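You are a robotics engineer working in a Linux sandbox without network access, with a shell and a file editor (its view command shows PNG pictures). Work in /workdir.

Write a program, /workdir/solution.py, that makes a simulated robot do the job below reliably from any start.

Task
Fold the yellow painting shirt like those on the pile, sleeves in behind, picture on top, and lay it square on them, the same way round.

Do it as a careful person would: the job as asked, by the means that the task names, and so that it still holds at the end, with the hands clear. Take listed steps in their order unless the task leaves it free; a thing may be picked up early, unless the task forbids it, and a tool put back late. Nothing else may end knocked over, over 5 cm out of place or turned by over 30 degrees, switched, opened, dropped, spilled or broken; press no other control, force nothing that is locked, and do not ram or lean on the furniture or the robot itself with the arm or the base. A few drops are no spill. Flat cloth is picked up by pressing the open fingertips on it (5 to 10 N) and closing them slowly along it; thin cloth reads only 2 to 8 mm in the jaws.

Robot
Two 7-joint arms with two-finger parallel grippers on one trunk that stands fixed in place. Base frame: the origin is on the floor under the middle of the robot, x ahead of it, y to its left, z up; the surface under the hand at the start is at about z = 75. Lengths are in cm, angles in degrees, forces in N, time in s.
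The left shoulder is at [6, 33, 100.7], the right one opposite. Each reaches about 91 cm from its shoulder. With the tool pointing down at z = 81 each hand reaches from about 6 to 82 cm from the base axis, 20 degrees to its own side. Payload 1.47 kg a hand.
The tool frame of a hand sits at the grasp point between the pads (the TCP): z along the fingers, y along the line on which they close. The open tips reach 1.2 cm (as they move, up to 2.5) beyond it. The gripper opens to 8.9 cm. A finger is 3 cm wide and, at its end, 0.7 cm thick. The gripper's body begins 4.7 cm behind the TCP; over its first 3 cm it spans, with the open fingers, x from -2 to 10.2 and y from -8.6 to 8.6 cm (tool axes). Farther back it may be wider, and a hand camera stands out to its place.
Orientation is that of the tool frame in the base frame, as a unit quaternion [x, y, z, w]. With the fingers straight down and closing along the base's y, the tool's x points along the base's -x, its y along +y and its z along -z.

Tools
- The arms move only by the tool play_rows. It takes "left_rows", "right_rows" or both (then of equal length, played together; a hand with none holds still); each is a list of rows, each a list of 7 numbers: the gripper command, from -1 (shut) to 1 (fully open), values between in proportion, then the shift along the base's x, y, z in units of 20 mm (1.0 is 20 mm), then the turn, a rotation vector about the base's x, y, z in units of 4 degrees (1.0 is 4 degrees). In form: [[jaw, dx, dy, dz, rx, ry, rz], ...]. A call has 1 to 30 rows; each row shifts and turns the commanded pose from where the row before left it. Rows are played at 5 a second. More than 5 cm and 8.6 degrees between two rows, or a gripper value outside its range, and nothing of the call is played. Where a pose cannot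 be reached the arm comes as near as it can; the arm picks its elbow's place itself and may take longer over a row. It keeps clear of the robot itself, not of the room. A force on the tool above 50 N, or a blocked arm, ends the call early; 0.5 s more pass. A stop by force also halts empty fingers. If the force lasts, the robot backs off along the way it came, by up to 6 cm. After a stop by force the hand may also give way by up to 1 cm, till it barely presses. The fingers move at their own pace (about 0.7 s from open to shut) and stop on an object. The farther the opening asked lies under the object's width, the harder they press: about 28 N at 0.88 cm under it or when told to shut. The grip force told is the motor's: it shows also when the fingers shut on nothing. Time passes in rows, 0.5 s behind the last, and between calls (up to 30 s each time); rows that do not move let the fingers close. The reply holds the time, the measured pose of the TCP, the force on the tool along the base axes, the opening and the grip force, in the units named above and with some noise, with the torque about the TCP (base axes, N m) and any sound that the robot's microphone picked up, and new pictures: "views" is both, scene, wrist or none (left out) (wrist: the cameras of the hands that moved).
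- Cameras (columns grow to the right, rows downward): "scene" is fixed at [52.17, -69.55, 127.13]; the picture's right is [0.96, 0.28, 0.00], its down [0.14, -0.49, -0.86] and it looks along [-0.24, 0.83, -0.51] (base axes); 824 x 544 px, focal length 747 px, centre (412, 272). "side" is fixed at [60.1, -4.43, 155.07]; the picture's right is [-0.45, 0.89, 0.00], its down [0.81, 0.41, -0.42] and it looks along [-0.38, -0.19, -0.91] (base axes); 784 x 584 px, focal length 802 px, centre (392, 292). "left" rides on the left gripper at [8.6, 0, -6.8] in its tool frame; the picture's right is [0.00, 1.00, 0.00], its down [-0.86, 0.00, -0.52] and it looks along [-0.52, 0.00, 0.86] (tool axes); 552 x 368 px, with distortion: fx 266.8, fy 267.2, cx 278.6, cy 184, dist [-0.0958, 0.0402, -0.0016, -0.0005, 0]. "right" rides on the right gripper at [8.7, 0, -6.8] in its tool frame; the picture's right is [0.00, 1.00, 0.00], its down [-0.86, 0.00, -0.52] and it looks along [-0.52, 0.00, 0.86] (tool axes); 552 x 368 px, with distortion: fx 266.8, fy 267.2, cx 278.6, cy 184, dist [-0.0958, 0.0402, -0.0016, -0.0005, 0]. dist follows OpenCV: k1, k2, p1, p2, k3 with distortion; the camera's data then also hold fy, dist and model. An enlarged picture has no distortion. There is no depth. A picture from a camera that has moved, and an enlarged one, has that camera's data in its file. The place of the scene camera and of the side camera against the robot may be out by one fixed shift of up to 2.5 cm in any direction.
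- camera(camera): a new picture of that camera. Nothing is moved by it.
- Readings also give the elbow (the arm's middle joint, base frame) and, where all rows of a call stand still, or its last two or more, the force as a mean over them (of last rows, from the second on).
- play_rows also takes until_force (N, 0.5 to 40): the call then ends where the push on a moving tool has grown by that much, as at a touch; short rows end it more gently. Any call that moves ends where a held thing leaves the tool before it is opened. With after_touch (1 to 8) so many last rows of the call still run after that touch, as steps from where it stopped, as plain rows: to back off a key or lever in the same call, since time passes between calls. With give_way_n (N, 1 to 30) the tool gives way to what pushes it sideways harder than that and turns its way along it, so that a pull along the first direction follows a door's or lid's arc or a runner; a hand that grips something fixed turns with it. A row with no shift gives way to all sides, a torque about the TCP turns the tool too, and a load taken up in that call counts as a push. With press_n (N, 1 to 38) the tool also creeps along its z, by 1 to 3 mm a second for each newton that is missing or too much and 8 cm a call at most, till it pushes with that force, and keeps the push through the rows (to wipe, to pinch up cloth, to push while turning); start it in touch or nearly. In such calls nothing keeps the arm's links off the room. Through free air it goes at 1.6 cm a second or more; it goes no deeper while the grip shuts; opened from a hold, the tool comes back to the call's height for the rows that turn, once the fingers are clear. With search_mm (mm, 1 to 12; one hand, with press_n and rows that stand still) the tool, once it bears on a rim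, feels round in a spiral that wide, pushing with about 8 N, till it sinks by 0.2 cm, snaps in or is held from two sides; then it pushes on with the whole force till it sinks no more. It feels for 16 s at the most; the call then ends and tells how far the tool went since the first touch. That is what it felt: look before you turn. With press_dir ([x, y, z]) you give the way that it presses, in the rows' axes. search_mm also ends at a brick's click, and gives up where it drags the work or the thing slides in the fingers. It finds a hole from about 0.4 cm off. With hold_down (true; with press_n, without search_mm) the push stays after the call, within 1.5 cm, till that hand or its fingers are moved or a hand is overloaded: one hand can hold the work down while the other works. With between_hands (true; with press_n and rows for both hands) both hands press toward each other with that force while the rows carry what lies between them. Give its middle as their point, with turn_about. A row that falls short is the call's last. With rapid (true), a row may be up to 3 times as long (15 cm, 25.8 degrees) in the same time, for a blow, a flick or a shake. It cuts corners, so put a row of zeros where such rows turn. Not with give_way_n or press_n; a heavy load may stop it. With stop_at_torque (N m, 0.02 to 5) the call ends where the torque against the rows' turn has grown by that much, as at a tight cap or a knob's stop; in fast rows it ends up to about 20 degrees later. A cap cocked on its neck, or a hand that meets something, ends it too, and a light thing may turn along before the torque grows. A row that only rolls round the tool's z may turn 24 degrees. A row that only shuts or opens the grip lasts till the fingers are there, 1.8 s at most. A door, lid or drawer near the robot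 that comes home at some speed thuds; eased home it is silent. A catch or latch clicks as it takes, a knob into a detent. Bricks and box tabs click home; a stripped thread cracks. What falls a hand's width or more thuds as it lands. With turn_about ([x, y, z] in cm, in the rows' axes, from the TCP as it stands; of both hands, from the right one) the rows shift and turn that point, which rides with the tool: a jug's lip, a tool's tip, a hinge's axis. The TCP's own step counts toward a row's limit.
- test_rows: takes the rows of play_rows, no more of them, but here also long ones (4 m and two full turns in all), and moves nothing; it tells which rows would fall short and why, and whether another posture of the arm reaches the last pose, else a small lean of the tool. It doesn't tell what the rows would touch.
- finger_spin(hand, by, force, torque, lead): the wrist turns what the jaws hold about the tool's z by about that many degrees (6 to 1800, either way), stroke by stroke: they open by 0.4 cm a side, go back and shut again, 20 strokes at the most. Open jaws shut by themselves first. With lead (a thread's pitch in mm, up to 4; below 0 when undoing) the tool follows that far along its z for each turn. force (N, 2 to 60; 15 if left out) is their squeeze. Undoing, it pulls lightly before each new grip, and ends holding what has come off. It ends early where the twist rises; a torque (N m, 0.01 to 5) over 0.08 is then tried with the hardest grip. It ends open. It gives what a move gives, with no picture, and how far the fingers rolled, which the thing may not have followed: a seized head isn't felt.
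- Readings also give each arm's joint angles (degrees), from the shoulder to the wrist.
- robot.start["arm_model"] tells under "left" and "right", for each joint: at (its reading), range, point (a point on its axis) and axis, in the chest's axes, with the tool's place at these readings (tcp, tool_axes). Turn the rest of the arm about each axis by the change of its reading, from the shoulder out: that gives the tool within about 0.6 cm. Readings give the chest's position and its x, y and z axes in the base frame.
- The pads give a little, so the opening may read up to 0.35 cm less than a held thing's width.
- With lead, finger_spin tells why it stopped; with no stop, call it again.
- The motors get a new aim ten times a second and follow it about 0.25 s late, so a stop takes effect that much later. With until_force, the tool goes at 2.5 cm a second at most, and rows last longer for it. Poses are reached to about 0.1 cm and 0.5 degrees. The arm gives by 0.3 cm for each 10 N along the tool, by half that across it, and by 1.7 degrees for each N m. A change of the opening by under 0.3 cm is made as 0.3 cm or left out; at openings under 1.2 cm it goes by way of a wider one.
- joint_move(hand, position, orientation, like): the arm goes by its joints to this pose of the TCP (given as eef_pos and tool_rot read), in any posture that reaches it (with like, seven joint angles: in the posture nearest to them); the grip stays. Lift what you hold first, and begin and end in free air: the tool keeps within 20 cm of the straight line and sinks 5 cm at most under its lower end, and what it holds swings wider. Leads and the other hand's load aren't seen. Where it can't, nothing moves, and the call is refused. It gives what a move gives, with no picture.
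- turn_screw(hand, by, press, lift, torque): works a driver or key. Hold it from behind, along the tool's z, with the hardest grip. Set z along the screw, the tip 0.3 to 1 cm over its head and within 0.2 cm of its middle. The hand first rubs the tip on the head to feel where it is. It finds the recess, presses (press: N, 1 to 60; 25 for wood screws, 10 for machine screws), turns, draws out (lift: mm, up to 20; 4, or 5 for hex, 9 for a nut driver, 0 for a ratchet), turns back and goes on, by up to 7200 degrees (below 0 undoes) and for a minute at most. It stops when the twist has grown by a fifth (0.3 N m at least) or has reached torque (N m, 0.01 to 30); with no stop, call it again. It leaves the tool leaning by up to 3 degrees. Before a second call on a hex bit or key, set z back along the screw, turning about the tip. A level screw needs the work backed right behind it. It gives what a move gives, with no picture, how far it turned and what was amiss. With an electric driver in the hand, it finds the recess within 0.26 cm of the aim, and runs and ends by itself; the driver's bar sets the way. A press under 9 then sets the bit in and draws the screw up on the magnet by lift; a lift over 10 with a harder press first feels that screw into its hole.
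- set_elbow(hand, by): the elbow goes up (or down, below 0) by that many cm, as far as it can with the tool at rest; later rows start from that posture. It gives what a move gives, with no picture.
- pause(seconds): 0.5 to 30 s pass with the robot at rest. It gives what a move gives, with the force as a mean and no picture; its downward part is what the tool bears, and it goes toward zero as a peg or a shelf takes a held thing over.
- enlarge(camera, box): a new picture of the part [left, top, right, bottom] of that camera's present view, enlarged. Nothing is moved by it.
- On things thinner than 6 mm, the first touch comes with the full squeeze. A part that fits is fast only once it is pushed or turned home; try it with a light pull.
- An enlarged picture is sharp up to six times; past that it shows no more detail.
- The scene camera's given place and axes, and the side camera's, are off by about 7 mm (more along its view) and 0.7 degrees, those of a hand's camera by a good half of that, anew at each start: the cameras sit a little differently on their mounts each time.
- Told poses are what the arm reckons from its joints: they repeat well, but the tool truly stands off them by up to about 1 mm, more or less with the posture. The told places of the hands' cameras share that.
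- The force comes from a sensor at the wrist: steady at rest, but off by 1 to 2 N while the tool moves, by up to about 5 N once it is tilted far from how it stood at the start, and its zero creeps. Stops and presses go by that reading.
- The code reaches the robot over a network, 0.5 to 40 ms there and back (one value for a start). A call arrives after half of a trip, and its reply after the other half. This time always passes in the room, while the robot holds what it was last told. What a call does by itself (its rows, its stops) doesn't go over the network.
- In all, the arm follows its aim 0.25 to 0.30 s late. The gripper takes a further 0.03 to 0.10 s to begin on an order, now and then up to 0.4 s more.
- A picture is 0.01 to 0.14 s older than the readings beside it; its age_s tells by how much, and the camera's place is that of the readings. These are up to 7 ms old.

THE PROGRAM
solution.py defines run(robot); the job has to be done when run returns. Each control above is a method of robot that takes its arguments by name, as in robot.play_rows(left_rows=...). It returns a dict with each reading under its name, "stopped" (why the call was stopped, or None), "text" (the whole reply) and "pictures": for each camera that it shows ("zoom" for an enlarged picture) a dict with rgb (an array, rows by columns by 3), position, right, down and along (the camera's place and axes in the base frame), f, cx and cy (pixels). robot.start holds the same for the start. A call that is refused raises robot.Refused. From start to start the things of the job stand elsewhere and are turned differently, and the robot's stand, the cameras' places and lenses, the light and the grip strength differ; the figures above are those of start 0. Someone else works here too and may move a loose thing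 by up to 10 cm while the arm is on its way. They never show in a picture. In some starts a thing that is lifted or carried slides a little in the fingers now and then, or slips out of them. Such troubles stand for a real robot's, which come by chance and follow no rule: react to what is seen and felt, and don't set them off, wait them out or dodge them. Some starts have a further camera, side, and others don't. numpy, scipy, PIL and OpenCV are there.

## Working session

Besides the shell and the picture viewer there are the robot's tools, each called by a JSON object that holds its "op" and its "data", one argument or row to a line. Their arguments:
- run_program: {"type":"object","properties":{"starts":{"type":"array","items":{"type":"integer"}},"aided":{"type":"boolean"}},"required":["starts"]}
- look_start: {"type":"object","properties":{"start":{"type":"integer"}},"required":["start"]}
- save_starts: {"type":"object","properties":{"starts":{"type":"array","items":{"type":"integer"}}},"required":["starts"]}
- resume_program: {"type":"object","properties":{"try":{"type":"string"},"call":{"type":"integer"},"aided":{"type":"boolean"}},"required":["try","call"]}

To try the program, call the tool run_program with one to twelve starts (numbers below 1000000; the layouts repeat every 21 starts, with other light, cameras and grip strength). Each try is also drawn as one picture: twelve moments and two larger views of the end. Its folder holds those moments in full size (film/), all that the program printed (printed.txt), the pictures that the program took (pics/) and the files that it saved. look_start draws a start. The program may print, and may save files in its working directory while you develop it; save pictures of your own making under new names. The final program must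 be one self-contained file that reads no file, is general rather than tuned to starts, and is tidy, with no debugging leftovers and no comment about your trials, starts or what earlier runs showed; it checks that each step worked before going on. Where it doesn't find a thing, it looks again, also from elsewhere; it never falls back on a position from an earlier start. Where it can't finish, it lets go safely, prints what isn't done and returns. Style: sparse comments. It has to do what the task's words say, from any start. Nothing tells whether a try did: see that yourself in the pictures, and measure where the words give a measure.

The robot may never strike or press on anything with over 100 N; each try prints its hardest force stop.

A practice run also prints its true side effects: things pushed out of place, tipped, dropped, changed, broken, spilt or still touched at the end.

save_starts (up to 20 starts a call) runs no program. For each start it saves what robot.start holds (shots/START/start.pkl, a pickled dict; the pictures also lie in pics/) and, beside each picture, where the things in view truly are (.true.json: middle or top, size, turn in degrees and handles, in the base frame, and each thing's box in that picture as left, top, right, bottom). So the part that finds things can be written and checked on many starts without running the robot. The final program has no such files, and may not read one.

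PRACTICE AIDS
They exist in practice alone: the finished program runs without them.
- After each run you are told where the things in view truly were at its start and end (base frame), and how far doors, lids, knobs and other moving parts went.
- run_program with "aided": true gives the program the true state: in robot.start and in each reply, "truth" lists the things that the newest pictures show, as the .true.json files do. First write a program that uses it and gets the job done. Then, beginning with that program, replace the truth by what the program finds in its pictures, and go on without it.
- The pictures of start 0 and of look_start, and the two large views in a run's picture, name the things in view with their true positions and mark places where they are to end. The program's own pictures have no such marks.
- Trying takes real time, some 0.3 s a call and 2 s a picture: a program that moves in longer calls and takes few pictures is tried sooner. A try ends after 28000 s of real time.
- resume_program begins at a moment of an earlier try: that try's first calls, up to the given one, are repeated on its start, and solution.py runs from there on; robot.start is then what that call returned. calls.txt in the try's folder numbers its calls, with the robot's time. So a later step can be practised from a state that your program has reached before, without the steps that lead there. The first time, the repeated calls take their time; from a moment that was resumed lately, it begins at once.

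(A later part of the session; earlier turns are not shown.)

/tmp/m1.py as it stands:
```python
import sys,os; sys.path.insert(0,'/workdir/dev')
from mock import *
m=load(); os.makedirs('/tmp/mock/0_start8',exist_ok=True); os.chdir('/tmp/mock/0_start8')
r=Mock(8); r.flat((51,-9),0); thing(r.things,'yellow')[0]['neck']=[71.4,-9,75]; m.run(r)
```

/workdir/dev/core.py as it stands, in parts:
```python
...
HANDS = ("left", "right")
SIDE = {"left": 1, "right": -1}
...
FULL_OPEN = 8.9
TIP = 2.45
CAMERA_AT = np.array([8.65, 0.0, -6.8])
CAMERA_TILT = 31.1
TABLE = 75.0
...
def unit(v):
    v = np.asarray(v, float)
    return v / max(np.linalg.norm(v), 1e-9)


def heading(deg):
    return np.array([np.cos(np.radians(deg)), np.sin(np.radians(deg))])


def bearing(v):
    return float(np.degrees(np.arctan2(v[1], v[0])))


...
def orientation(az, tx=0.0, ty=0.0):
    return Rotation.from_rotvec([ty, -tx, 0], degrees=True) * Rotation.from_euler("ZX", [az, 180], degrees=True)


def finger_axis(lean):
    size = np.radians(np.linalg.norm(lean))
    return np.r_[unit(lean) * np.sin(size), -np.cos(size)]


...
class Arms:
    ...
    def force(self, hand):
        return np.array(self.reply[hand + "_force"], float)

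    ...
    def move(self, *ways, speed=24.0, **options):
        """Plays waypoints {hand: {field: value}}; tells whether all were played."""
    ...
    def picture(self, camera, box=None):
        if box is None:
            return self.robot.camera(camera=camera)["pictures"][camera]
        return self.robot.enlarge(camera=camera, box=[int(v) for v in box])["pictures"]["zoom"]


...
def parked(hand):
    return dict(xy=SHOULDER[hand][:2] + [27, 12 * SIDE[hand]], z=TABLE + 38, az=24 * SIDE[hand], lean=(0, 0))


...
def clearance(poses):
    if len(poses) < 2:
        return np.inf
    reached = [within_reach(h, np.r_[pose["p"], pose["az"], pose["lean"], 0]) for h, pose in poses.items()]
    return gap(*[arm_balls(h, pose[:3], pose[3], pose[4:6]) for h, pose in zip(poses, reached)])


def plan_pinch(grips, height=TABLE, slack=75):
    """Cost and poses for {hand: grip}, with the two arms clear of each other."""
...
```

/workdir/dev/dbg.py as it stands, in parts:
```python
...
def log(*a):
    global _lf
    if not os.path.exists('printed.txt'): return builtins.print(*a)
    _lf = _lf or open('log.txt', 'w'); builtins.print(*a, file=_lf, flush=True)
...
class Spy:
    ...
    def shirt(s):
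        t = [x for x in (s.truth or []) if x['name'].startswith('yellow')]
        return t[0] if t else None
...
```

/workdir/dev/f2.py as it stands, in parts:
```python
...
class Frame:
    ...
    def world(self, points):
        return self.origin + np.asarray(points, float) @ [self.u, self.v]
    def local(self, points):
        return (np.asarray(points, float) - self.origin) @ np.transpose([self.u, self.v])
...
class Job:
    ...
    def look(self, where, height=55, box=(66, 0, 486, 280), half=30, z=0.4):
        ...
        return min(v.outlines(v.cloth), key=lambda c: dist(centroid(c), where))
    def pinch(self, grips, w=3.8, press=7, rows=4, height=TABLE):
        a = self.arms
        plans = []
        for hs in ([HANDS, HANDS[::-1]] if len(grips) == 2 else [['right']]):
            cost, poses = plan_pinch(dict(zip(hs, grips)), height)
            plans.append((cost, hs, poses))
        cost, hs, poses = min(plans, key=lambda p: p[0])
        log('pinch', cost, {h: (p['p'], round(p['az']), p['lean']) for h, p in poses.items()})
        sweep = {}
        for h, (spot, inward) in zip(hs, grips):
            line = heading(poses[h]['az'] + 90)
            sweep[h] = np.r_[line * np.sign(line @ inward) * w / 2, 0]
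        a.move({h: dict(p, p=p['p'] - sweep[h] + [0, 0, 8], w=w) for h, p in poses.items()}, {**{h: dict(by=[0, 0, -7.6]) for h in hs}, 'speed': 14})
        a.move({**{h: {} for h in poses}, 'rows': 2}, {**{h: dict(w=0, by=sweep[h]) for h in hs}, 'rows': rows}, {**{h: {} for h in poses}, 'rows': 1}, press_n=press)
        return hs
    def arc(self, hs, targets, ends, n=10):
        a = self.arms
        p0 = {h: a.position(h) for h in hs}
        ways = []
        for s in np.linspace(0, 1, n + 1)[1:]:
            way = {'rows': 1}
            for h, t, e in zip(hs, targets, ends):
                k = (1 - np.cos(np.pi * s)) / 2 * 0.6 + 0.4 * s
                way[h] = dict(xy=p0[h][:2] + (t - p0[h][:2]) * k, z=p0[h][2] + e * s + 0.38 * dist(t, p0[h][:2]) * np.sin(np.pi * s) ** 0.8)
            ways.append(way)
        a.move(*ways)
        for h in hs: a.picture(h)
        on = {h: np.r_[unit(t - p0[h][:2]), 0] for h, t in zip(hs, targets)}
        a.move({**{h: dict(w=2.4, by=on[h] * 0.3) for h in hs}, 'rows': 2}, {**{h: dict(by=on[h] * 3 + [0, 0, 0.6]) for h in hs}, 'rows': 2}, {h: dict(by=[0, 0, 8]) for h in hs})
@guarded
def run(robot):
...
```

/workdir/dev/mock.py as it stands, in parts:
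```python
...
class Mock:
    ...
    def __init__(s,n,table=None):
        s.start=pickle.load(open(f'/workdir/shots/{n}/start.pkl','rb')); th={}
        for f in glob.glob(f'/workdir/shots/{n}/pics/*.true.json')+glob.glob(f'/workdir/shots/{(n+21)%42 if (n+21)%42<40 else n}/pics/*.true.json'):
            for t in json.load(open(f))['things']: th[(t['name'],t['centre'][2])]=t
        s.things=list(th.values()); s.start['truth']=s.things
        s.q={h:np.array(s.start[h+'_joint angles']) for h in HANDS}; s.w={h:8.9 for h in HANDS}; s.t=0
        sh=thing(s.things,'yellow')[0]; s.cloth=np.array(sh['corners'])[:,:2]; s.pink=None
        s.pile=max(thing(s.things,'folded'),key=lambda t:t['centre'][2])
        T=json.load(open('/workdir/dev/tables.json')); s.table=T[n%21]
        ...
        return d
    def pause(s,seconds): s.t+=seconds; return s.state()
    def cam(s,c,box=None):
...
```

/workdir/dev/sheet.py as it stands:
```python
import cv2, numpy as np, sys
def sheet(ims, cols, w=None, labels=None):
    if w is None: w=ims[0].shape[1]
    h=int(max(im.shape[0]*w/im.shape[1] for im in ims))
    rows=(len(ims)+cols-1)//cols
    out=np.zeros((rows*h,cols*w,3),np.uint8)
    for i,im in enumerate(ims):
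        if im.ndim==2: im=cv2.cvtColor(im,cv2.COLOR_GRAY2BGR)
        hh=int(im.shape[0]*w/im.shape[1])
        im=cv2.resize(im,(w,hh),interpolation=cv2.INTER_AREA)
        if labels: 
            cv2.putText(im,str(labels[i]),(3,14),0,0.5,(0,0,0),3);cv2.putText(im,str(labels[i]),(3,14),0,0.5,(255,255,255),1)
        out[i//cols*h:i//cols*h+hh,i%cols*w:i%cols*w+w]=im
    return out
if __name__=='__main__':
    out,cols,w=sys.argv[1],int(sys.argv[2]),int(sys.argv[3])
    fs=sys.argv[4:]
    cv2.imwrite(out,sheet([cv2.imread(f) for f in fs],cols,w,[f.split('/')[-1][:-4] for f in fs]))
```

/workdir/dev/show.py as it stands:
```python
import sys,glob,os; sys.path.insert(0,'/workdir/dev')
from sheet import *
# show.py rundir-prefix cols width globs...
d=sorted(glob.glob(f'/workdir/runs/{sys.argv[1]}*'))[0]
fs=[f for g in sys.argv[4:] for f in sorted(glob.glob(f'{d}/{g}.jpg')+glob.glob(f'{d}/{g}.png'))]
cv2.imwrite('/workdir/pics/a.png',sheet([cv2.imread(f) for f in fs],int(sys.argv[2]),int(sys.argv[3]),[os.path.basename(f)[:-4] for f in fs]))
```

View /workdir/pics/a.png

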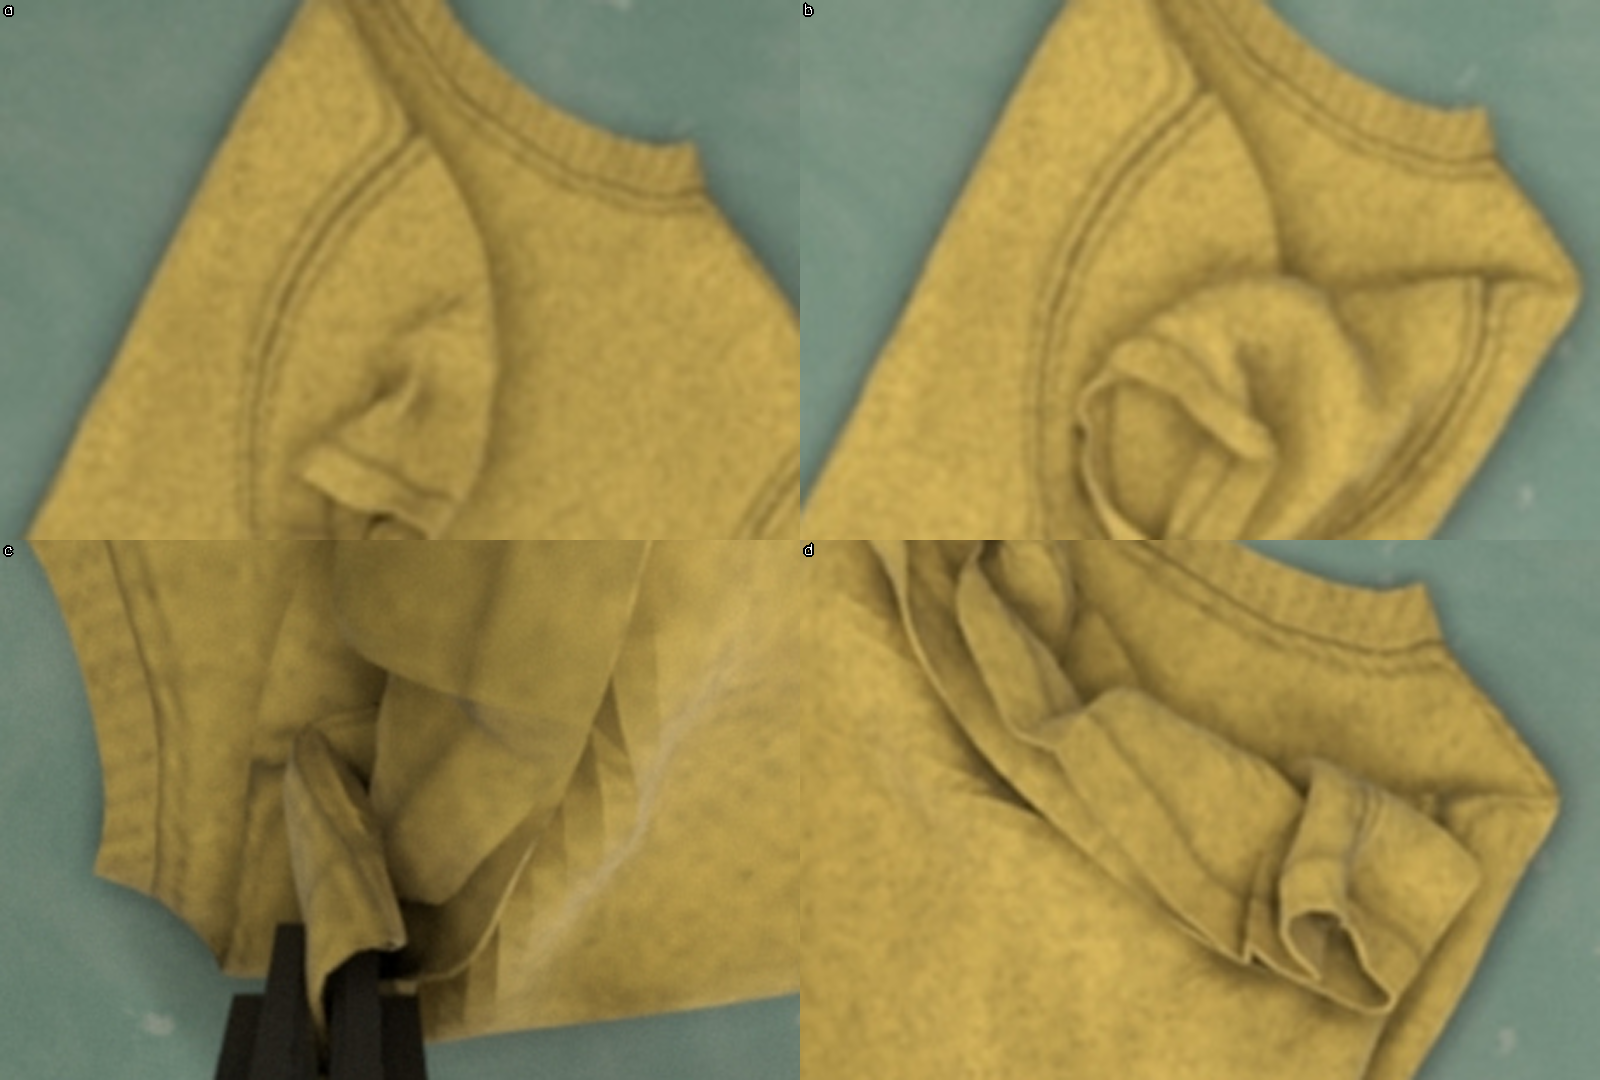

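```bash
cd /workdir; tail -22 runs/012_start8/calls.txt | tr '\n' ';'; python3 - <<'E'
s=open('dev/f2.py').read()
s=s[:s.index('@guarded')]
s+='''
def eye(hand, at, target):
    "pose of a hand whose camera at `at` looks at target"
    d = np.subtract(target, at); az = bearing(d); pitch = np.degrees(np.arctan2(np.hypot(*d[:2]), -d[2]))
    lean = heading(az) * (pitch + CAMERA_TILT - 12)
    return dict(p=at - orientation(az, *lean).apply(CAMERA_AT), az=az, lean=lean, w=FULL_OPEN)
def tilted(pose, toward, deg):
    return dict(lean=unit(toward) * deg)
@guarded
def run(robot):
    j = Job(robot); a = j.arms; h = 'right'
    f = Frame([29.3, -9.8], [1, -0.01]); u = f.u
    D, w, LEAN = 6.0, 7.4, 55
    G = f.world([21.2 + D, 0]); az = -91
    lean = u * 6
    p = np.r_[G, TABLE] - TIP * finger_axis(lean)
    sweep = np.r_[u * w / 2, 0]
    a.move({h: dict(p=p - sweep + [0, 0, 8], az=az, lean=lean, w=w), 'left': eye('left', np.array([48, 22, 104.]), [62, -10, 92])}, {h: dict(by=[0, 0, -7.4]), 'speed': 14})
    a.move({h: {}, 'rows': 2}, {h: dict(w=0, by=sweep), 'rows': 8}, {h: {}, 'rows': 1}, press_n=9)
    a.picture(h); a.picture('left', [150, 130, 420, 310])
    a.move({h: dict(by=np.r_[u * 3, 10], lean=(0, 0))}, {h: dict(by=np.r_[u * 3, 14])}, speed=12)
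    a.picture(h); a.picture('left', [100, 20, 460, 260])
    a.move({h: dict(az=0)}); a.picture('left', [100, 20, 460, 260])
    P = np.array(j.pile['centre'][:2]); pu = heading(j.pile['yaw'] + 90)
    az = az + 180 + bearing(pu) - bearing(u)
    a.move({h: dict(az=az)}); a.picture('left', [100, 20, 460, 260])
    a.move({h: dict(lean=pu * LEAN)}); a.picture('left', [100, 20, 460, 260])
    top = 79.2
    def tip(s, z, L=LEAN): return {h: dict(p=np.r_[P + pu * s, top + z] - TIP * finger_axis(pu * L), lean=pu * L)}
    a.move(tip(14, 21))
    a.move(tip(11, 17), tip(-1, 4), tip(-11.45 + D, 1.8), speed=10)
    a.picture(h)
    on = np.r_[-pu, 0]
    a.move({h: dict(w=3), 'rows': 2}, {h: dict(by=on * 7 + [0, 0, 3]), 'rows': 4}, {h: dict(by=[0, 0, 8])})
    j.look(P, 45, (126, 20, 426, 220), z=5)
'''
open('dev/f3.py','w').write(s)
E
cat dev/core.py dev/dbg.py dev/f3.py > solution.py; python3 /tmp/m1.py | cut -c1-200
```

```text
56 155.6 s play_rows;57 157.6 s play_rows;58 161.6 s play_rows;59 161.6 s camera;60 161.6 s camera;61 164.2 s play_rows;62 168.3 s play_rows;63 168.3 s enlarge;64 172.7 s play_rows;65 174.6 s play_rows;66 178.4 s play_rows;67 178.4 s camera;68 178.4 s camera;69 183.4 s play_rows;70 183.4 s camera;71 183.4 s camera;72 187.9 s play_rows;73 187.9 s camera;74 189.7 s play_rows;75 193.8 s play_rows;76 193.8 s enlarge;77 193.8 s camera;#2 run t=4.9(+4.9,22r) R=0 |l [50.7 15.7 95.3] e=0.1 F[0 0 0] w=8.9 J[49,14,-57,145,110,93,-151] |r [ 52.5 -10.1  78.1] e=0.1 F[0 0 0] w=7.4 J[21,23,6,122,-10,30,126] 
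#3 run t=7.6(+2.7,11r) R=0 |r [ 56.2 -10.1  78.1] e=0.0 F[0 0 0] w=0.3 J[23,28,2,115,-6,32,121] 
#6 run t=10.3(+2.7,11r) R=0 |r [ 62.2 -10.2 102.1] e=0.0 F[0 0 0] w=0.3 J[22,27,0,72,0,81,113] 
#9 run t=13.2(+2.9,12r) R=1 |r [ 62.2 -10.2 102.1] e=0.0 F[0 0 0] w=0.3 J[17,27,8,72,-4,81,24] 
#11 run t=15.9(+2.7,11r) R=1 |r [ 62.2 -10.2 102.1] e=0.0 F[0 0 0] w=0.3 J[15,27,10,72,-5,81,-59] 
#13 run t=17.8(+1.9,7r) R=1 |r [ 62.2 -10.2 102.1] e=0.0 F[0 0 0] w=0.3 J[31,4,-5,120,-78,26,7] 
#15 run t=20.3(+2.5,10r) R=1 |r [ 60.7 -55.5 101.6] e=0.0 F[0 0 0] w=0.3 J[-20,12,-22,116,-93,-31,-14] 
#16 run t=23.8(+3.5,15r) R=1 |r [ 41.4 -53.5  82.4] e=0.0 F[0 0 0] w=0.3 J[-57,14,-3,149,-86,-36,-52] 
#18 run t=25.9(+2.1,8r) R=1 |r [ 34.4 -52.8  93.4] e=0.0 F[0 0 0] w=3.0 J[-50,-4,-14,137,-134,-48,0] 
!!! right short by 5.0 -> [ 43.3 -51.6 110.8] [ -32.    3.    5.   88. -172.  -70.  172.]
#19 look t=29.6(+3.7,16r) R=1 |l [ 33.  45. 113.] e=0.0 F[0 0 0] w=8.9 J[-19,-34,-3,120,-2,93,2] |r [ 45.  -48.3 111.4] e=3.7 F[0 0 0] w=8.9 J[-32,3,5,88,-172,-70,172] 
LOOK 1 call 20 {'corners': [[29.6, -13.5, 78.1], [44.0, -21.1, 75.7], [46.0, -0.1, 75.8], [29.7, -1.0, 75.5]], 'top_z': 82.3, 'own_corners': [[30.0, -24.5, 75.0], [30.0, 6.5, 75.0], [63.0, -33.0, 75.0
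```

```bash
cd /workdir; sed -i 's/{h: dict(by=\[0, 0, 8\])})$/{h: dict(by=np.r_[pu * 8, 10], lean=(0, 0))})/' dev/f3.py; grep -n "pu \* 8" dev/f3.py; python3 - <<'E'
s=open('/workdir/dev/f3.py').read()
s=s.replace("'rows': 2}, {h: dict(by=np.r_[pu * 8, 10], lean=(0, 0))})\ndef","XX")
open('/workdir/dev/f3.py','w').write(s)
E
cat dev/core.py dev/dbg.py dev/f3.py > solution.py; python3 /tmp/m1.py | cut -c1-200 | tail -3
```

```text
93:    a.move({h: dict(w=3), 'rows': 2}, {h: dict(by=on * 7 + [0, 0, 3]), 'rows': 4}, {h: dict(by=np.r_[pu * 8, 10], lean=(0, 0))})
#18 run t=26.3(+2.5,10r) R=1 |r [ 42.4 -53.6  95.4] e=0.0 F[0 0 0] w=3.0 J[-17,19,-18,96,-172,-65,60] 
#19 look t=30.0(+3.7,16r) R=1 |l [ 33.  45. 113.] e=0.0 F[0 0 0] w=8.9 J[-19,-34,-3,120,-2,93,2] |r [ 43.3 -51.6 110.8] e=0.0 F[0 0 0] w=8.9 J[34,47,-114,94,-122,-92,133] 
LOOK 1 call 20 {'corners': [[29.6, -13.5, 78.1], [44.0, -21.1, 75.7], [46.0, -0.1, 75.8], [29.7, -1.0, 75.5]], 'top_z': 82.3, 'own_corners': [[30.0, -24.5, 75.0], [30.0, 6.5, 75.0], [63.0, -33.0, 75.0
```

{"op": "resume_program", "data": {
  "try": "012_start8",
  "call": 62,
  "aided": true
}}

```text
start 8: the program ran to its end; ended at 200 s after 20 calls; force stops 0; side effects: none; picture: runs/013_start8/film.png
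truly, at the start (base frame, cm): yellow painting shirt middle [38.5, -8.7, 77.6], its own corners (two of the hem, then the upper outer ends) [[39.9, -10.1, 75.1], [39.1, -3.4, 75.1], [38.5, 0.8, 75.5], [41.7, -18.1, 75.1]], the middle of its top edge [43.1, 1.8, 75.1], 24% lying open; folded painting shirt middle [48.8, -54.3, 78.1], turned -96.0 degrees; folded painting shirt middle [49.8, -54.6, 76.0], turned -99.0 degrees
truly, at the end (base frame, cm): yellow painting shirt middle [48.5, -54.4, 81.0], its own corners (two of the hem, then the upper outer ends) [[56.7, -52.0, 80.1], [59.4, -59.7, 79.8], [47.0, -53.2, 81.4], [48.4, -54.2, 81.4]], the middle of its top edge [59.5, -57.0, 82.8], 23% lying open; folded painting shirt middle [48.6, -54.3, 78.1], turned -96.0 degrees; folded painting shirt middle [49.6, -54.6, 76.0], turned -99.0 degrees
```

```bash
cd /workdir; cut -c1-330 runs/013_start8/log.txt | sed 's/np.float64//g'; python3 dev/show.py 013 4 440 'p*' 'v*'
```

```text
#2 run t=172.7(+4.4,19r) R=5 |l [50.8 15.8 95.5] e=0.1 F[ 3.  -1.7  1.7] w=8.88 J[89,-105,-106,148,-49,9,-62] |r [ 52.6 -10.1  78. ] e=0.1 F[-0.2 -0.5  0.8] w=7.39 J[-110,-31,137,121,33,34,95] 
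#3 run t=175.4(+2.7,11r) R=22 |r [56.4 -9.9 78.3] e=0.3 F[-3.  -0.5 11.5] w=0.81 J[-114,-37,137,112,35,38,94] 
#6 run t=178.4(+3.0,11r) R=41 |r [ 62.3 -10.1 101.7] e=0.6 F[-0.2 -0.1 -0.2] w=0.76 J[-127,-35,132,71,26,85,99] 
#9 run t=181.3(+2.9,12r) R=59 |r [ 62.3 -10.1 101.7] e=0.0 F[-0.2  0.  -0.5] w=0.76 J[-134,-31,145,71,18,83,13] 
#11 run t=184.1(+2.8,11r) R=76 |r [ 62.3 -10.1 101.6] e=0.1 F[-0.1  0.1 -0.4] w=0.73 J[-136,-30,148,72,16,82,-70] 
#13 run t=186.1(+2.0,7r) R=89 |r [ 62.3 -10.2 101.7] e=0.1 F[-0.5 -0.2 -0.2] w=0.67 J[-100,-7,124,121,-73,21,5] 
#15 run t=188.9(+2.8,10r) R=105 |r [ 60.7 -55.4 101.6] e=0.1 F[ 0.   0.3 -0.3] w=0.67 J[-77,15,41,113,-112,-20,-3] 
#16 run t=192.5(+3.6,15r) R=132 |r [ 41.4 -53.7  82.7] e=0.3 F[ 0.7 -0.5  2.7] w=0.67 J[-98,18,38,149,-89,-25,-54] 
#18 run t=195.5(+3.0,10r) R=154 |r [ 42.4 -53.6  95.5] e=0.2 F[-0.1 -0.1  0.2] w=2.97 J[-23,18,-10,95,-175,-65,62] 
#19 look t=200.1(+4.6,16r) R=158 |l [ 33.  45. 113.] e=0.0 F[ 0.1  0.  -0.1] w=8.88 J[34,-45,-33,119,-24,100,29] |r [ 43.2 -51.8 110.8] e=0.2 F[ 0.1 -0.3  0.2] w=8.88 J[6,4,-36,88,-176,-71,176] 
LOOK 1 call 20 {'corners': [[40.2, -45.7, 80.4], [40.5, -62.9, 81.2], [59.7, -61.8, 80.6], [59.2, -48.4, 79.4]], 'top_z': 84.0, 'own_corners': [[56.7, -52.0, 80.1], [59.4, -59.7, 79.8], [47.0, -53.2, 81.4], [48.4, -54.2, 81.4]], 'lies_open': 0.23, 'neck': [59.5, -57.0, 82.8]}
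```

View /workdir/pics/a.png

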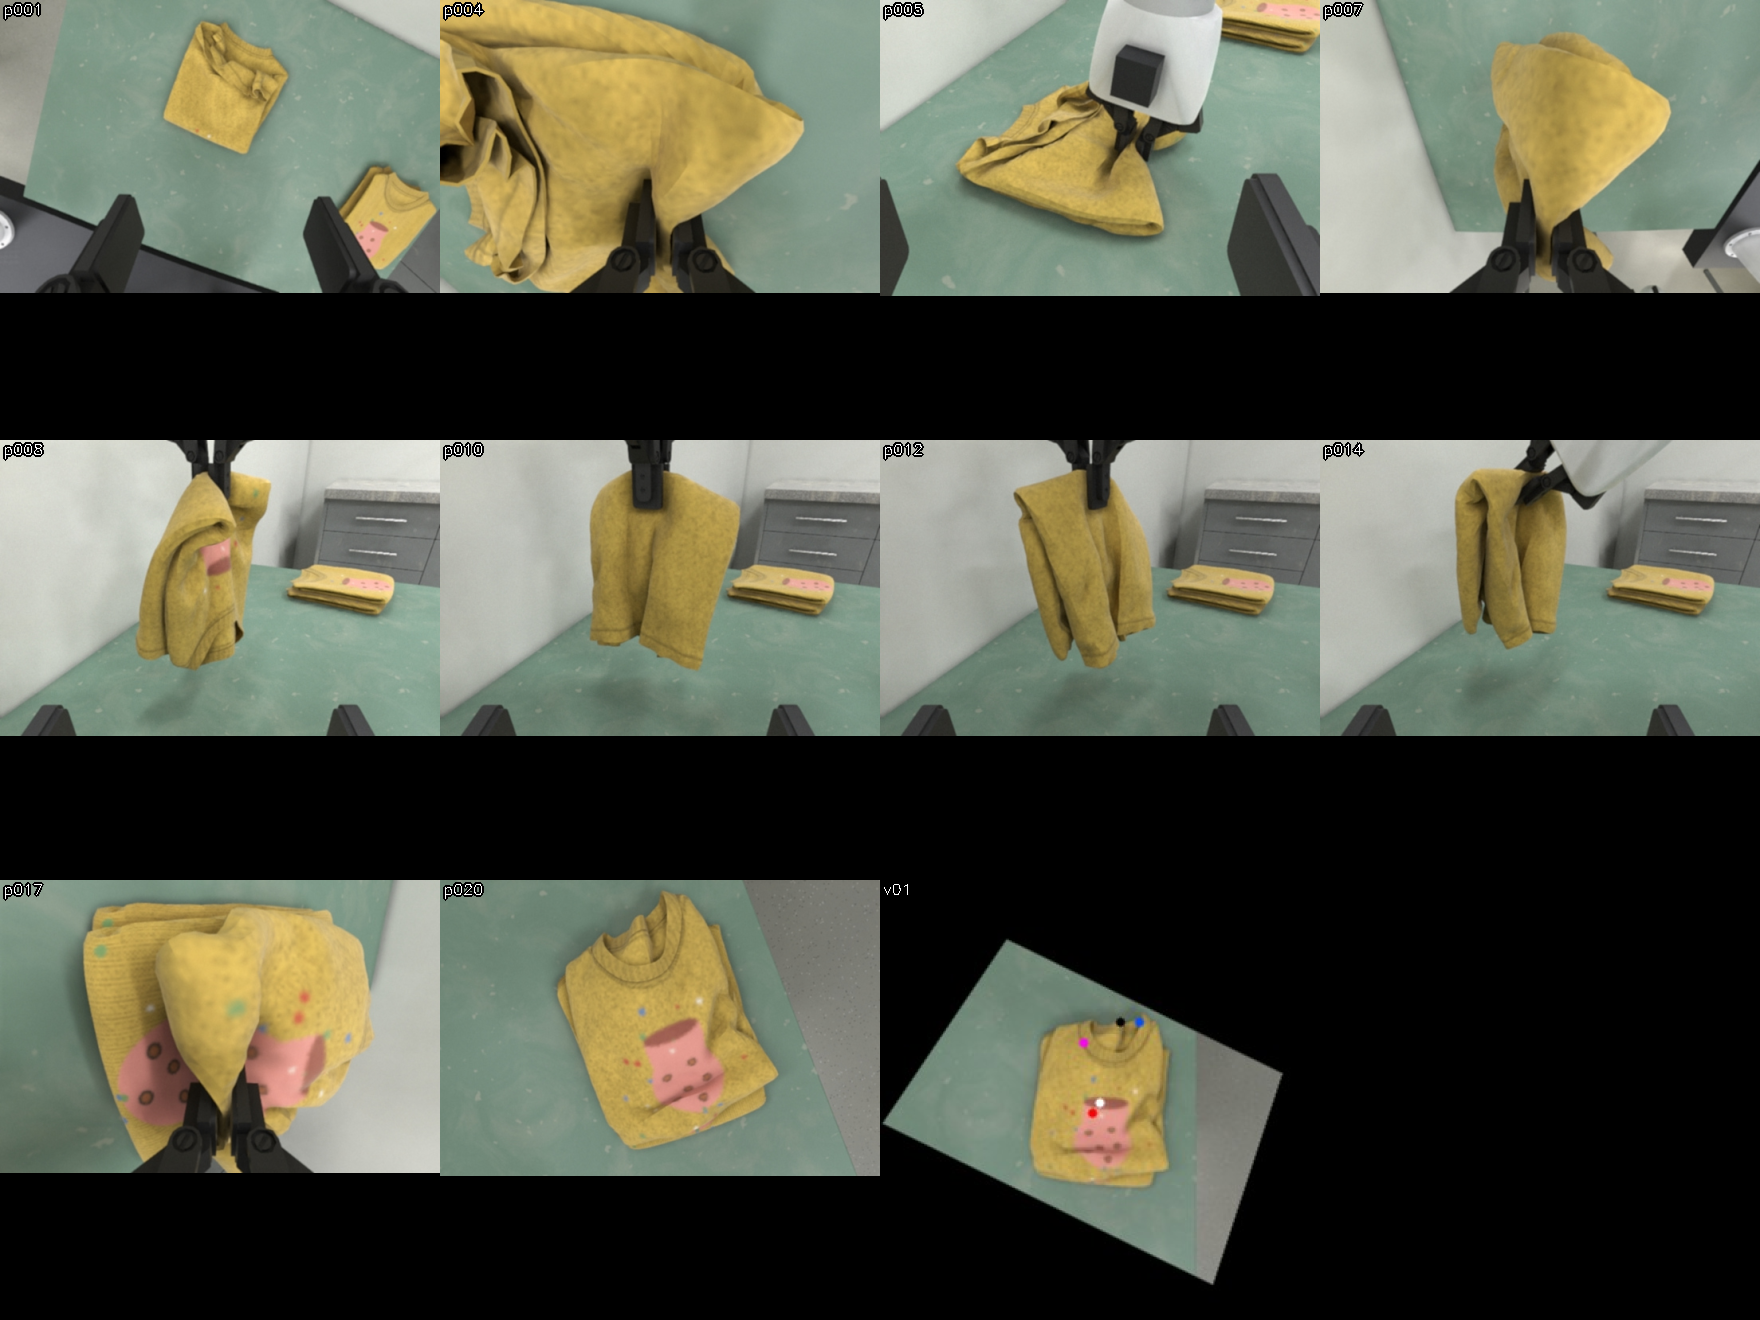

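```bash
cd /workdir; python3 - <<'E'
s=open('dev/f2.py').read()
s=s[:s.index('@guarded')]
s=s.replace("def pinch(self, grips, w=3.8, press=7, rows=4, height=TABLE):","def pinch(self, grips, w=3.8, press=7, rows=4, height=TABLE, slack=75):").replace("plan_pinch(dict(zip(hs, grips)), height)","plan_pinch(dict(zip(hs, grips)), height, slack)")
s=s.replace("def arc(self, hs, targets, ends, n=10):","def arc(self, hs, targets, ends, n=10, rise=0.38, brush=3):").replace("0.38 * dist","rise * dist").replace("on[h] * 3 +","on[h] * brush +")
open('dev/fj.py','w').write(s)
open('dev/f4.py','w').write('''
@guarded
def run(robot):
    j = Job(robot); a = j.arms
    f = Frame([29.3, -9.8], [1, -0.01]); u = f.u
    D = 3.5
    G = np.array([[41.8 - D, 7.2], [41.2 - D, -8.4]])
    hs = j.pinch([(f.world(g), -u) for g in G], w=D + 1.2, rows=5, slack=20)
    line = 43.5 - 23.3
    j.arc(hs, f.world(G * [-1, 1] + [2 * line + 1.5, 0]), [2.0, 2.0], n=18, rise=0.33, brush=4)
    c = j.look(f.world([10, 0]), 45, (126, 20, 426, 220), z=1.5); p = f.local(c); log('pack', p.min(0), p.max(0))
    e = p[(p[:, 0] > 14) & (p[:, 0] < 18)]
    G = np.array([[p[:, 0].max() - D, e[:, 1].max() - 1.8], [p[:, 0].max() - D, e[:, 1].min() + 1.8]])
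    hs = j.pinch([(f.world(g), -u) for g in G], w=D + 1.2, rows=5, slack=20, press=9)
    by = lambda x, z: {h: dict(by=np.r_[u * x, z]) for h in hs}
    a.move(by(-4, 10), by(-6, 14), speed=14)
    for h in hs: a.picture(h)
    a.picture('side')
    a.move(by(3, -4), by(16, -15), by(5, -3.8), speed=10)
    on = np.r_[u, 0]
    a.move({**{h: dict(w=2.8, by=on * 0.3) for h in hs}, 'rows': 2}, {**{h: dict(by=on * 4 + [0, 0, 0.6]) for h in hs}, 'rows': 2}, {h: dict(by=[0, 0, 8]) for h in hs})
    mid = f.world([24, 0])
    c = j.look(mid, 45, (126, 20, 426, 220), z=1.5); p = f.local(c); log('pack', p.min(0), p.max(0))
    h = 'right'
    m = (p.min(0) + p.max(0)) / 2
    for du in (-5, 0, 5):
        a.move({h: dict(p=np.r_[f.world(m + [du, 0]), TABLE + 9], az=0, lean=(0, 0), w=5)}, {h: dict(z=TABLE + TIP + 1.3), 'speed': 10})
    a.move({h: dict(by=[0, 0, 8])})
    c = j.look(mid, 45, (126, 20, 426, 220), z=1.5)
''')
E
cat dev/core.py dev/dbg.py dev/fj.py dev/f4.py > solution.py; python3 /tmp/m1.py | cut -c1-200|head -8
```

```text
pinch 22.879204877353125 {'left': (array([67.7, -2.8, 77.8]), 89, array([ -0.2, -21. ])), 'right': (array([ 66.9, -18.6,  77.5]), -91, array([-0., -0.]))}
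#2 pinch t=6.5(+6.5,30r) R=0 |l [66.3 -1.6 88.2] e=0.1 F[0 0 0] w=5.191764705882353 J[27,44,-3,70,22,60,72] |r [ 66.1 -20.3  87.4] e=0.1 F[0 0 0] w=5.191764705882353 J[6,33,8,87,-5,60,116] 
#3 pinch t=8.4(+1.9,7r) R=0 |l [70.  -2.9 78.2] e=0.0 F[0 0 0] w=4.7 J[20,62,8,57,15,54,105] |r [ 69.3 -18.6  77.9] e=0.0 F[0 0 0] w=4.7 J[11,47,3,79,-3,54,105] 
#4 pinch t=10.5(+2.1,8r) R=0 |l [67.7 -2.8 78.2] e=0.0 F[0 0 0] w=0.3 J[19,56,10,68,14,49,105] |r [ 66.9 -18.6  77.8] e=0.0 F[0 0 0] w=0.3 J[12,43,2,87,-2,50,105] 
#5 arc t=14.6(+4.1,18r) R=0 |l [33.  -2.6 80.2] e=0.0 F[0 0 0] w=0.3 J[40,7,12,144,44,16,101] |r [ 33.4 -18.2  79.9] e=0.0 F[0 0 0] w=0.3 J[25,-10,3,161,1,30,118] 
#8 arc t=16.3(+1.7,6r) R=0 |l [28.7 -2.6 88.8] e=0.0 F[0 0 0] w=2.4 J[48,-11,7,149,29,28,120] |r [ 29.1 -18.2  88.4] e=0.0 F[0 0 0] w=2.4 J[30,-34,2,162,2,52,122] 
#9 look t=20.0(+3.7,16r) R=0 |l [ 33.  45. 113.] e=0.0 F[0 0 0] w=2.4 J[19,-40,-26,120,-16,97,20] |r [ 34.3 -13.4 110.8] e=0.0 F[0 0 0] w=8.9 J[53,-42,-12,134,-12,70,10] 
LOOK 1 call 10 {'corners': [[29.6, -13.5, 78.1], [44.0, -21.1, 75.7], [46.0, -0.1, 75.8], [29.7, -1.0, 75.5]], 'top_z': 82.3, 'own_corners': [[30.0, -24.5, 75.0], [30.0, 6.5, 75.0], [63.0, -33.0, 75.0
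```

{"op": "resume_program", "data": {
  "try": "012_start8",
  "call": 54,
  "aided": true
}}

```text
start 8: the program ran to its end; ended at 168 s after 9 calls; force stops 0; side effects: none; picture: runs/014_start8/film.png
truly, at the start (base frame, cm): yellow painting shirt middle [38.5, -8.7, 77.6], its own corners (two of the hem, then the upper outer ends) [[39.9, -10.1, 75.1], [39.1, -3.4, 75.1], [38.5, 0.8, 75.5], [41.7, -18.1, 75.1]], the middle of its top edge [43.1, 1.8, 75.1], 24% lying open; folded painting shirt middle [48.8, -54.3, 78.1], turned -96.0 degrees; folded painting shirt middle [49.8, -54.6, 76.0], turned -99.0 degrees
truly, at the end (base frame, cm): yellow painting shirt middle [39.2, -9.9, 76.4], its own corners (two of the hem, then the upper outer ends) [[28.7, -15.1, 76.6], [28.9, -5.9, 76.6], [39.5, -10.3, 77.0], [40.1, -13.7, 76.3]], the middle of its top edge [29.6, -9.1, 78.3], 27% lying open
EXC AttributeError("'NoneType' object has no attribute 'items'")
```

```bash
cd /workdir; cut -c1-330 runs/014_start8/log.txt | sed 's/np.float64//g; s/ J\[[^]]*\]//g'; python3 dev/show.py 014 4 440 'p*' 'v*'
```

```text
pinch 22.879204877353125 {'left': (array([67.7, -2.8, 77.8]), 89, array([ -0.2, -21. ])), 'right': (array([ 66.9, -18.6,  77.5]), -91, array([-0., -0.]))}
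#2 pinch t=155.3(+4.3,18r) R=5 |l [69.8 -2.8 78.2] e=0.2 F[ 1.5 -0.4  1.1] w=4.56 |r [ 69.3 -18.6  77.9] e=0.1 F[-0.5 -0.1  1.5] w=4.68 
#3 pinch t=157.5(+2.2,8r) R=15 |l [67.8 -3.1 78.1] e=0.5 F[2.6 0.  6.6] w=0.39 |r [ 67.1 -18.6  78. ] e=0.2 F[1.2 0.  6.3] w=0.45 
#4 arc t=161.6(+4.1,18r) R=35 |l [32.8 -2.5 79.6] e=0.6 F[ 1.4 -0.7  1.6] w=0.39 |r [ 33.2 -18.3  79.6] e=0.4 F[0.  0.3 0.9] w=0.39 
#7 arc t=164.2(+2.6,6r) R=48 |l [28.4 -2.5 88.1] e=0.1 F[ 1.2 -0.3  0.2] w=2.35 |r [ 29.  -18.3  88.1] e=0.1 F[-0.5  0.   0.2] w=2.35 
#8 look t=168.1(+3.9,16r) R=50 |l [ 32.9  45.1 113. ] e=0.1 F[ 0.1 -0.1 -0.3] w=2.35 |r [ 34.3 -13.5 110.8] e=0.1 F[-0.4  0.   0.2] w=8.88 
LOOK 1 call 9 {'corners': [[28.6, 0.2, 75.9], [28.3, -19.3, 75.9], [48.8, -18.6, 76.4], [48.4, -0.8, 77.4]], 'top_z': 80.2, 'own_corners': [[28.7, -15.1, 76.6], [28.9, -5.9, 76.6], [39.5, -10.3, 77.0], [40.1, -13.7, 76.3]], 'lies_open': 0.27, 'neck': [29.6, -9.1, 78.3]}
pack [-0.9 -9.8] [19.9  9.6]
Traceback (most recent call last):
  File "solution.py", line 407, in run
    try: f(Spy(robot))
         ~^^^^^^^^^^^^
  File "solution.py", line 483, in run
    hs = j.pinch([(f.world(g), -u) for g in G], w=D + 1.2, rows=5, slack=20, press=9)
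  File "solution.py", line 448, in pinch
    log('pinch', cost, {h: (p['p'], round(p['az']), p['lean']) for h, p in poses.items()})
                                                                           ^^^^^^^^^^^
AttributeError: 'NoneType' object has no attribute 'items'
```

View /workdir/pics/a.png

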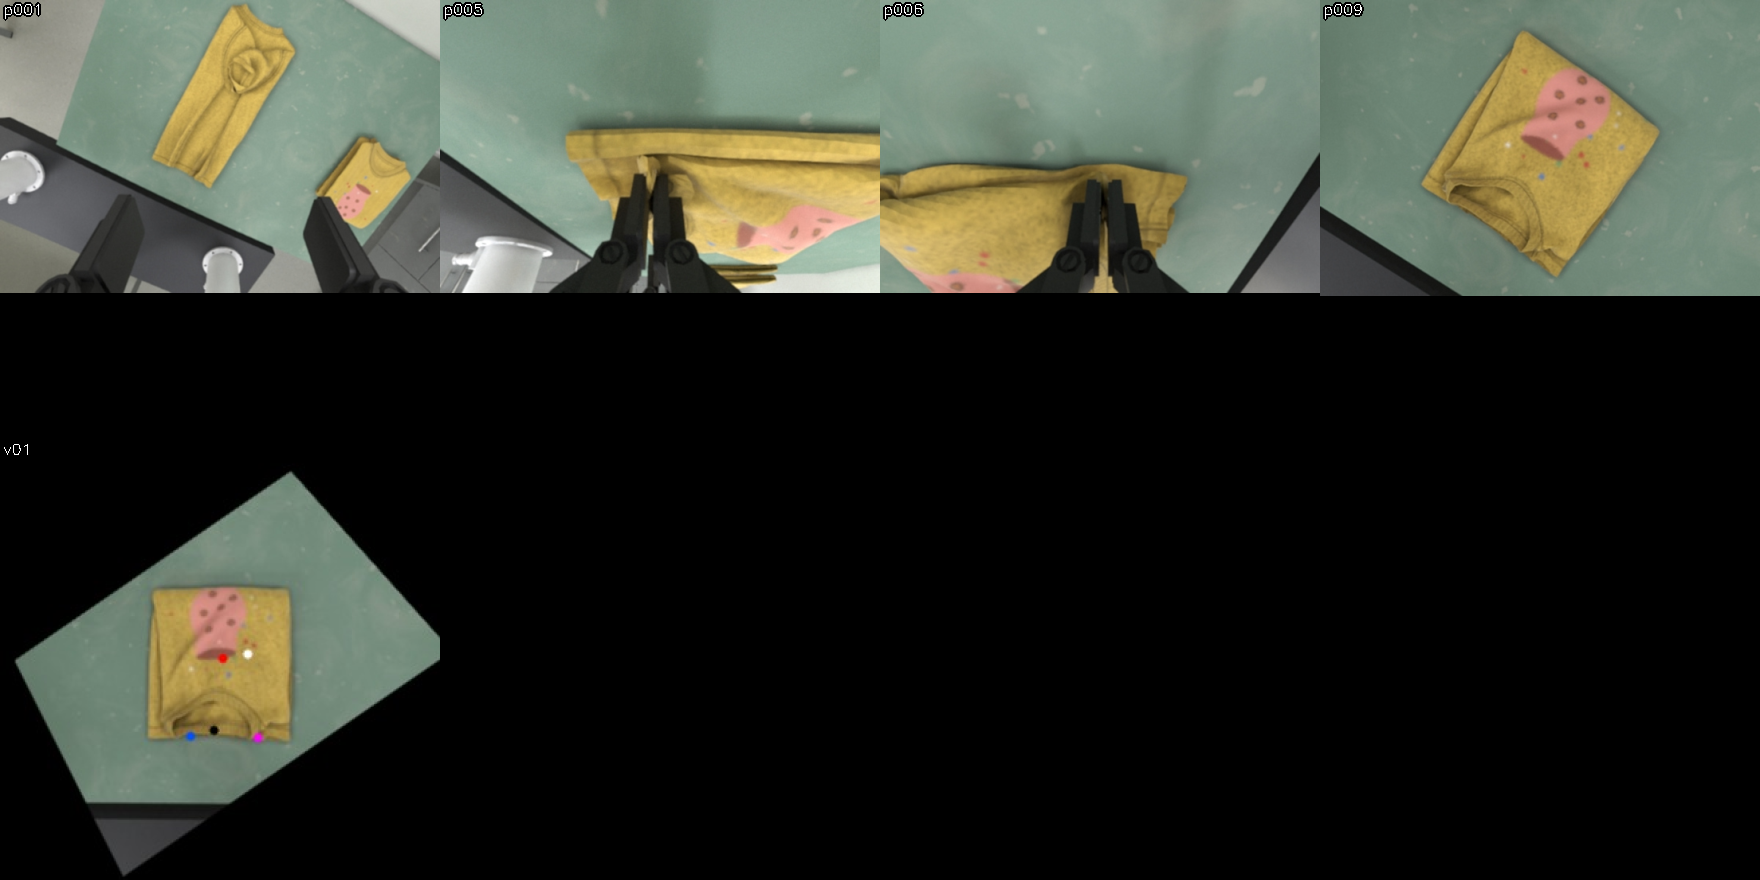

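```bash
cd /workdir; cat > dev/f5.py <<'E'

def eye(hand, at, target):
    d = np.subtract(target, at); az = bearing(d); pitch = np.degrees(np.arctan2(np.hypot(*d[:2]), -d[2]))
    lean = heading(az) * (pitch + CAMERA_TILT - 12)
    return dict(p=at - orientation(az, *lean).apply(CAMERA_AT), az=az, lean=lean, w=FULL_OPEN)
@guarded
def run(robot):
    j = Job(robot); a = j.arms
    log(robot.start['text'][:1500])
    for azl, azr, ll, lr in [(90, -90, 0, 0), (90, -90, -10, -10), (0, 0, 0, 0), (-90, -90, 0, 0), (60, -60, 0, 0), (-90, 90, 15, 15)]:
        P = {'left': dict(p=np.array([48, 6., 92]), az=azl, lean=heading(azl) * ll), 'right': dict(p=np.array([48, -24., 92]), az=azr, lean=heading(azr) * lr)}
        a.move({h: dict(P[h], w=4.5) for h in HANDS})
        r = robot.r.test_rows(left_rows=[[0, 0, -.25, 0, 0, 0, 0]] * 28, right_rows=[[0, 0, .25, 0, 0, 0, 0]] * 28)
        mine = [30 - k for k in range(28) if clearance({h: dict(P[h], p=P[h]['p'] - [0, SIDE[h] * k / 2, 0]) for h in HANDS}) > 0][-1]
        log(azl, azr, ll, lr, 'mine', mine, r['text'][:420], [k for k in r if k not in robot.start])
    a.move({h: dict(w=8.9, **parked(h)) for h in HANDS})
    f = Frame([29.3, -9.8], [1, -0.01]); u = f.u
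    m = f.world([9.5, 0]); h = 'right'
    a.move({'left': eye('left', np.array([42, 22, 98.]), [38, -10, 77])}); a.picture('left', [176, 60, 376, 193])
    for du in (-5, -1, 3, 7):
        a.move({h: dict(p=np.r_[m + u * du, TABLE + 9], az=0, lean=(0, 0), w=4)}, {h: dict(z=TABLE + TIP + 1.0), 'speed': 10})
        log(a.force(h))
        a.move({h: dict(by=[0, 0, 6])})
    a.move({h: parked(h)}); a.picture('left', [176, 60, 376, 193]); log(robot.shirt())
    c = j.look(m, 45, (126, 20, 426, 220), z=1.5)
E
cat dev/core.py dev/dbg.py dev/fj.py dev/f5.py > solution.py; sed -i 's/^    def pause/    def test_rows(s,**k): return dict(text="")\n    def pause/' dev/mock.py; sed -i "s/s.start\['truth'\]=s.things/s.start['truth']=s.things; s.start.setdefault('text','')/" dev/mock.py; python3 /tmp/m1.py | cut -c1-200| grep -v '^#' | tail -14
```

```text
chest position: [0.01, 0.01, 100.69]
chest axes: [[1.0, 0.0004, 0.0], [-0.0004, 1.0, 0.0], [0.0, 0.0, 1.0]]
90 -90 0 0 mine 20  []
90 -90 -10 -10 mine 15  []
0 0 0 0 mine 15  []
-90 -90 0 0 mine 21  []
60 -60 0 0 mine 18  []
-90 90 15 15 mine 19  []
[0. 0. 0.]
[0. 0. 0.]
[0. 0. 0.]
[0. 0. 0.]
{'name': 'yellow painting shirt', 'centre': [38.5, -8.7, 77.6], 'corners': [[29.6, -13.5, 78.1], [44.0, -21.1, 75.7], [46.0, -0.1, 75.8], [29.7, -1.0, 75.5]], 'top_z': 82.3, 'own_corners': [[30.0, -24
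LOOK 1 call 23 {'corners': [[29.6, -13.5, 78.1], [44.0, -21.1, 75.7], [46.0, -0.1, 75.8], [29.7, -1.0, 75.5]], 'top_z': 82.3, 'own_corners': [[30.0, -24.5, 75.0], [30.0, 6.5, 75.0], [63.0, -33.0, 75.0
```

{"op": "resume_program", "data": {
  "try": "014_start8",
  "call": 62,
  "aided": true
}}

```text
start 8: the program ran to its end; ended at 215 s after 28 calls; force stops 0; side effects: none; picture: runs/015_start8/film.png
truly, at the start (base frame, cm): yellow painting shirt middle [38.5, -8.7, 77.6], its own corners (two of the hem, then the upper outer ends) [[39.9, -10.1, 75.1], [39.1, -3.4, 75.1], [38.5, 0.8, 75.5], [41.7, -18.1, 75.1]], the middle of its top edge [43.1, 1.8, 75.1], 24% lying open; folded painting shirt middle [48.8, -54.3, 78.1], turned -96.0 degrees; folded painting shirt middle [49.8, -54.6, 76.0], turned -99.0 degrees
truly, at the end (base frame, cm): yellow painting shirt middle [39.2, -9.9, 76.2], its own corners (two of the hem, then the upper outer ends) [[28.6, -15.4, 76.7], [28.9, -5.7, 76.6], [39.6, -10.4, 76.9], [40.3, -14.0, 75.8]], the middle of its top edge [28.9, -9.3, 77.0], 28% lying open
```

```bash
cd /workdir; cut -c1-600 runs/015_start8/log.txt | sed 's/np.float64//g; s/ J\[[^]]*\]//g' | grep -v '^#' | tail -42; python3 dev/show.py 015 3 580 'p00[2-9]' 'p0[1-9]*'
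```

```text
clock: 168.1
left_eef_pos: [32.9, 45.07, 113.0]
left_tool_rot: [0.978, 0.209, -0.001, 0.005]
left_force: [0.1, -0.1, -0.3]
left_ft_torque: [0.0, 0.01, 0.01]
left_gripper_width: 2.35
left_gripper_force: 0.2
left_joint angles: [51.2, -54.8, -38.2, 117.4, -31.6, 107.5, 40.3]
left_elbow: [-5.0, 51.9, 121.0]
right_eef_pos: [34.34, -13.51, 110.77]
right_tool_rot: [0.943, 0.292, 0.151, -0.047]
right_force: [-0.4, 0.0, 0.2]
right_ft_torque: [0.01, -0.05, -0.01]
right_gripper_width: 8.88
right_gripper_force: 0.1
right_joint angles: [31.1, -40.9, 2.3, 134.5, 2.1, 68.2, -1.8]
right_elbow: [-7.11, -40.71, 126.32]
left joints allow a turn about the tool's z of: [250.0, -260.0]
right joints allow a turn about the tool's z of: [240.0, -240.0]
chest position: [0.01, 0.01, 100.69]
chest axes: [[1.0, 0.0, 0.0], [0.0, 1.0, 0.0], [0.0, 0.0, 1.0]]
90 -90 0 0 mine 20 every row is in reach ['every row is in reach']
90 -90 -10 -10 mine 15 every row is in reach ['every row is in reach']
0 0 0 0 mine 15 left hand would fall short: row 22 (row 22: the arm would meet the other arm; short by 0.4 cm and 0.0 degrees; another posture of the arm reaches the last pose) ['left hand would fall short']
-90 -90 0 0 mine 21 every row is in reach ['every row is in reach']
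60 -60 0 0 mine 18 every row is in reach ['every row is in reach']
-90 90 15 15 mine 19 every row is in reach ['every row is in reach']
[-0.4 -0.6  1.5]
[ 0.2 -0.2  2.5]
[-0.2 -0.6  2.3]
[-0.5 -0.6  1.3]
{'name': 'yellow painting shirt', 'centre': [39.2, -9.9, 76.2], 'corners': [[28.5, 0.3, 75.8], [28.3, -19.6, 75.8], [48.8, -18.4, 76.7], [48.4, -0.9, 77.5]], 'top_z': 79.0, 'own_corners': [[28.6, -15.4, 76.7], [28.9, -5.7, 76.6], [39.6, -10.4, 76.9], [40.3, -14.0, 75.8]], 'lies_open': 0.28, 'neck': [28.9, -9.3, 77.0]}
LOOK 1 call 22 {'corners': [[28.5, 0.3, 75.8], [28.3, -19.6, 75.8], [48.8, -18.4, 76.7], [48.4, -0.9, 77.5]], 'top_z': 79.0, 'own_corners': [[28.6, -15.4, 76.7], [28.9, -5.7, 76.6], [39.6, -10.4, 76.9], [40.3, -14.0, 75.8]], 'lies_open': 0.28, 'neck': [28.9, -9.3, 77.0]}
```

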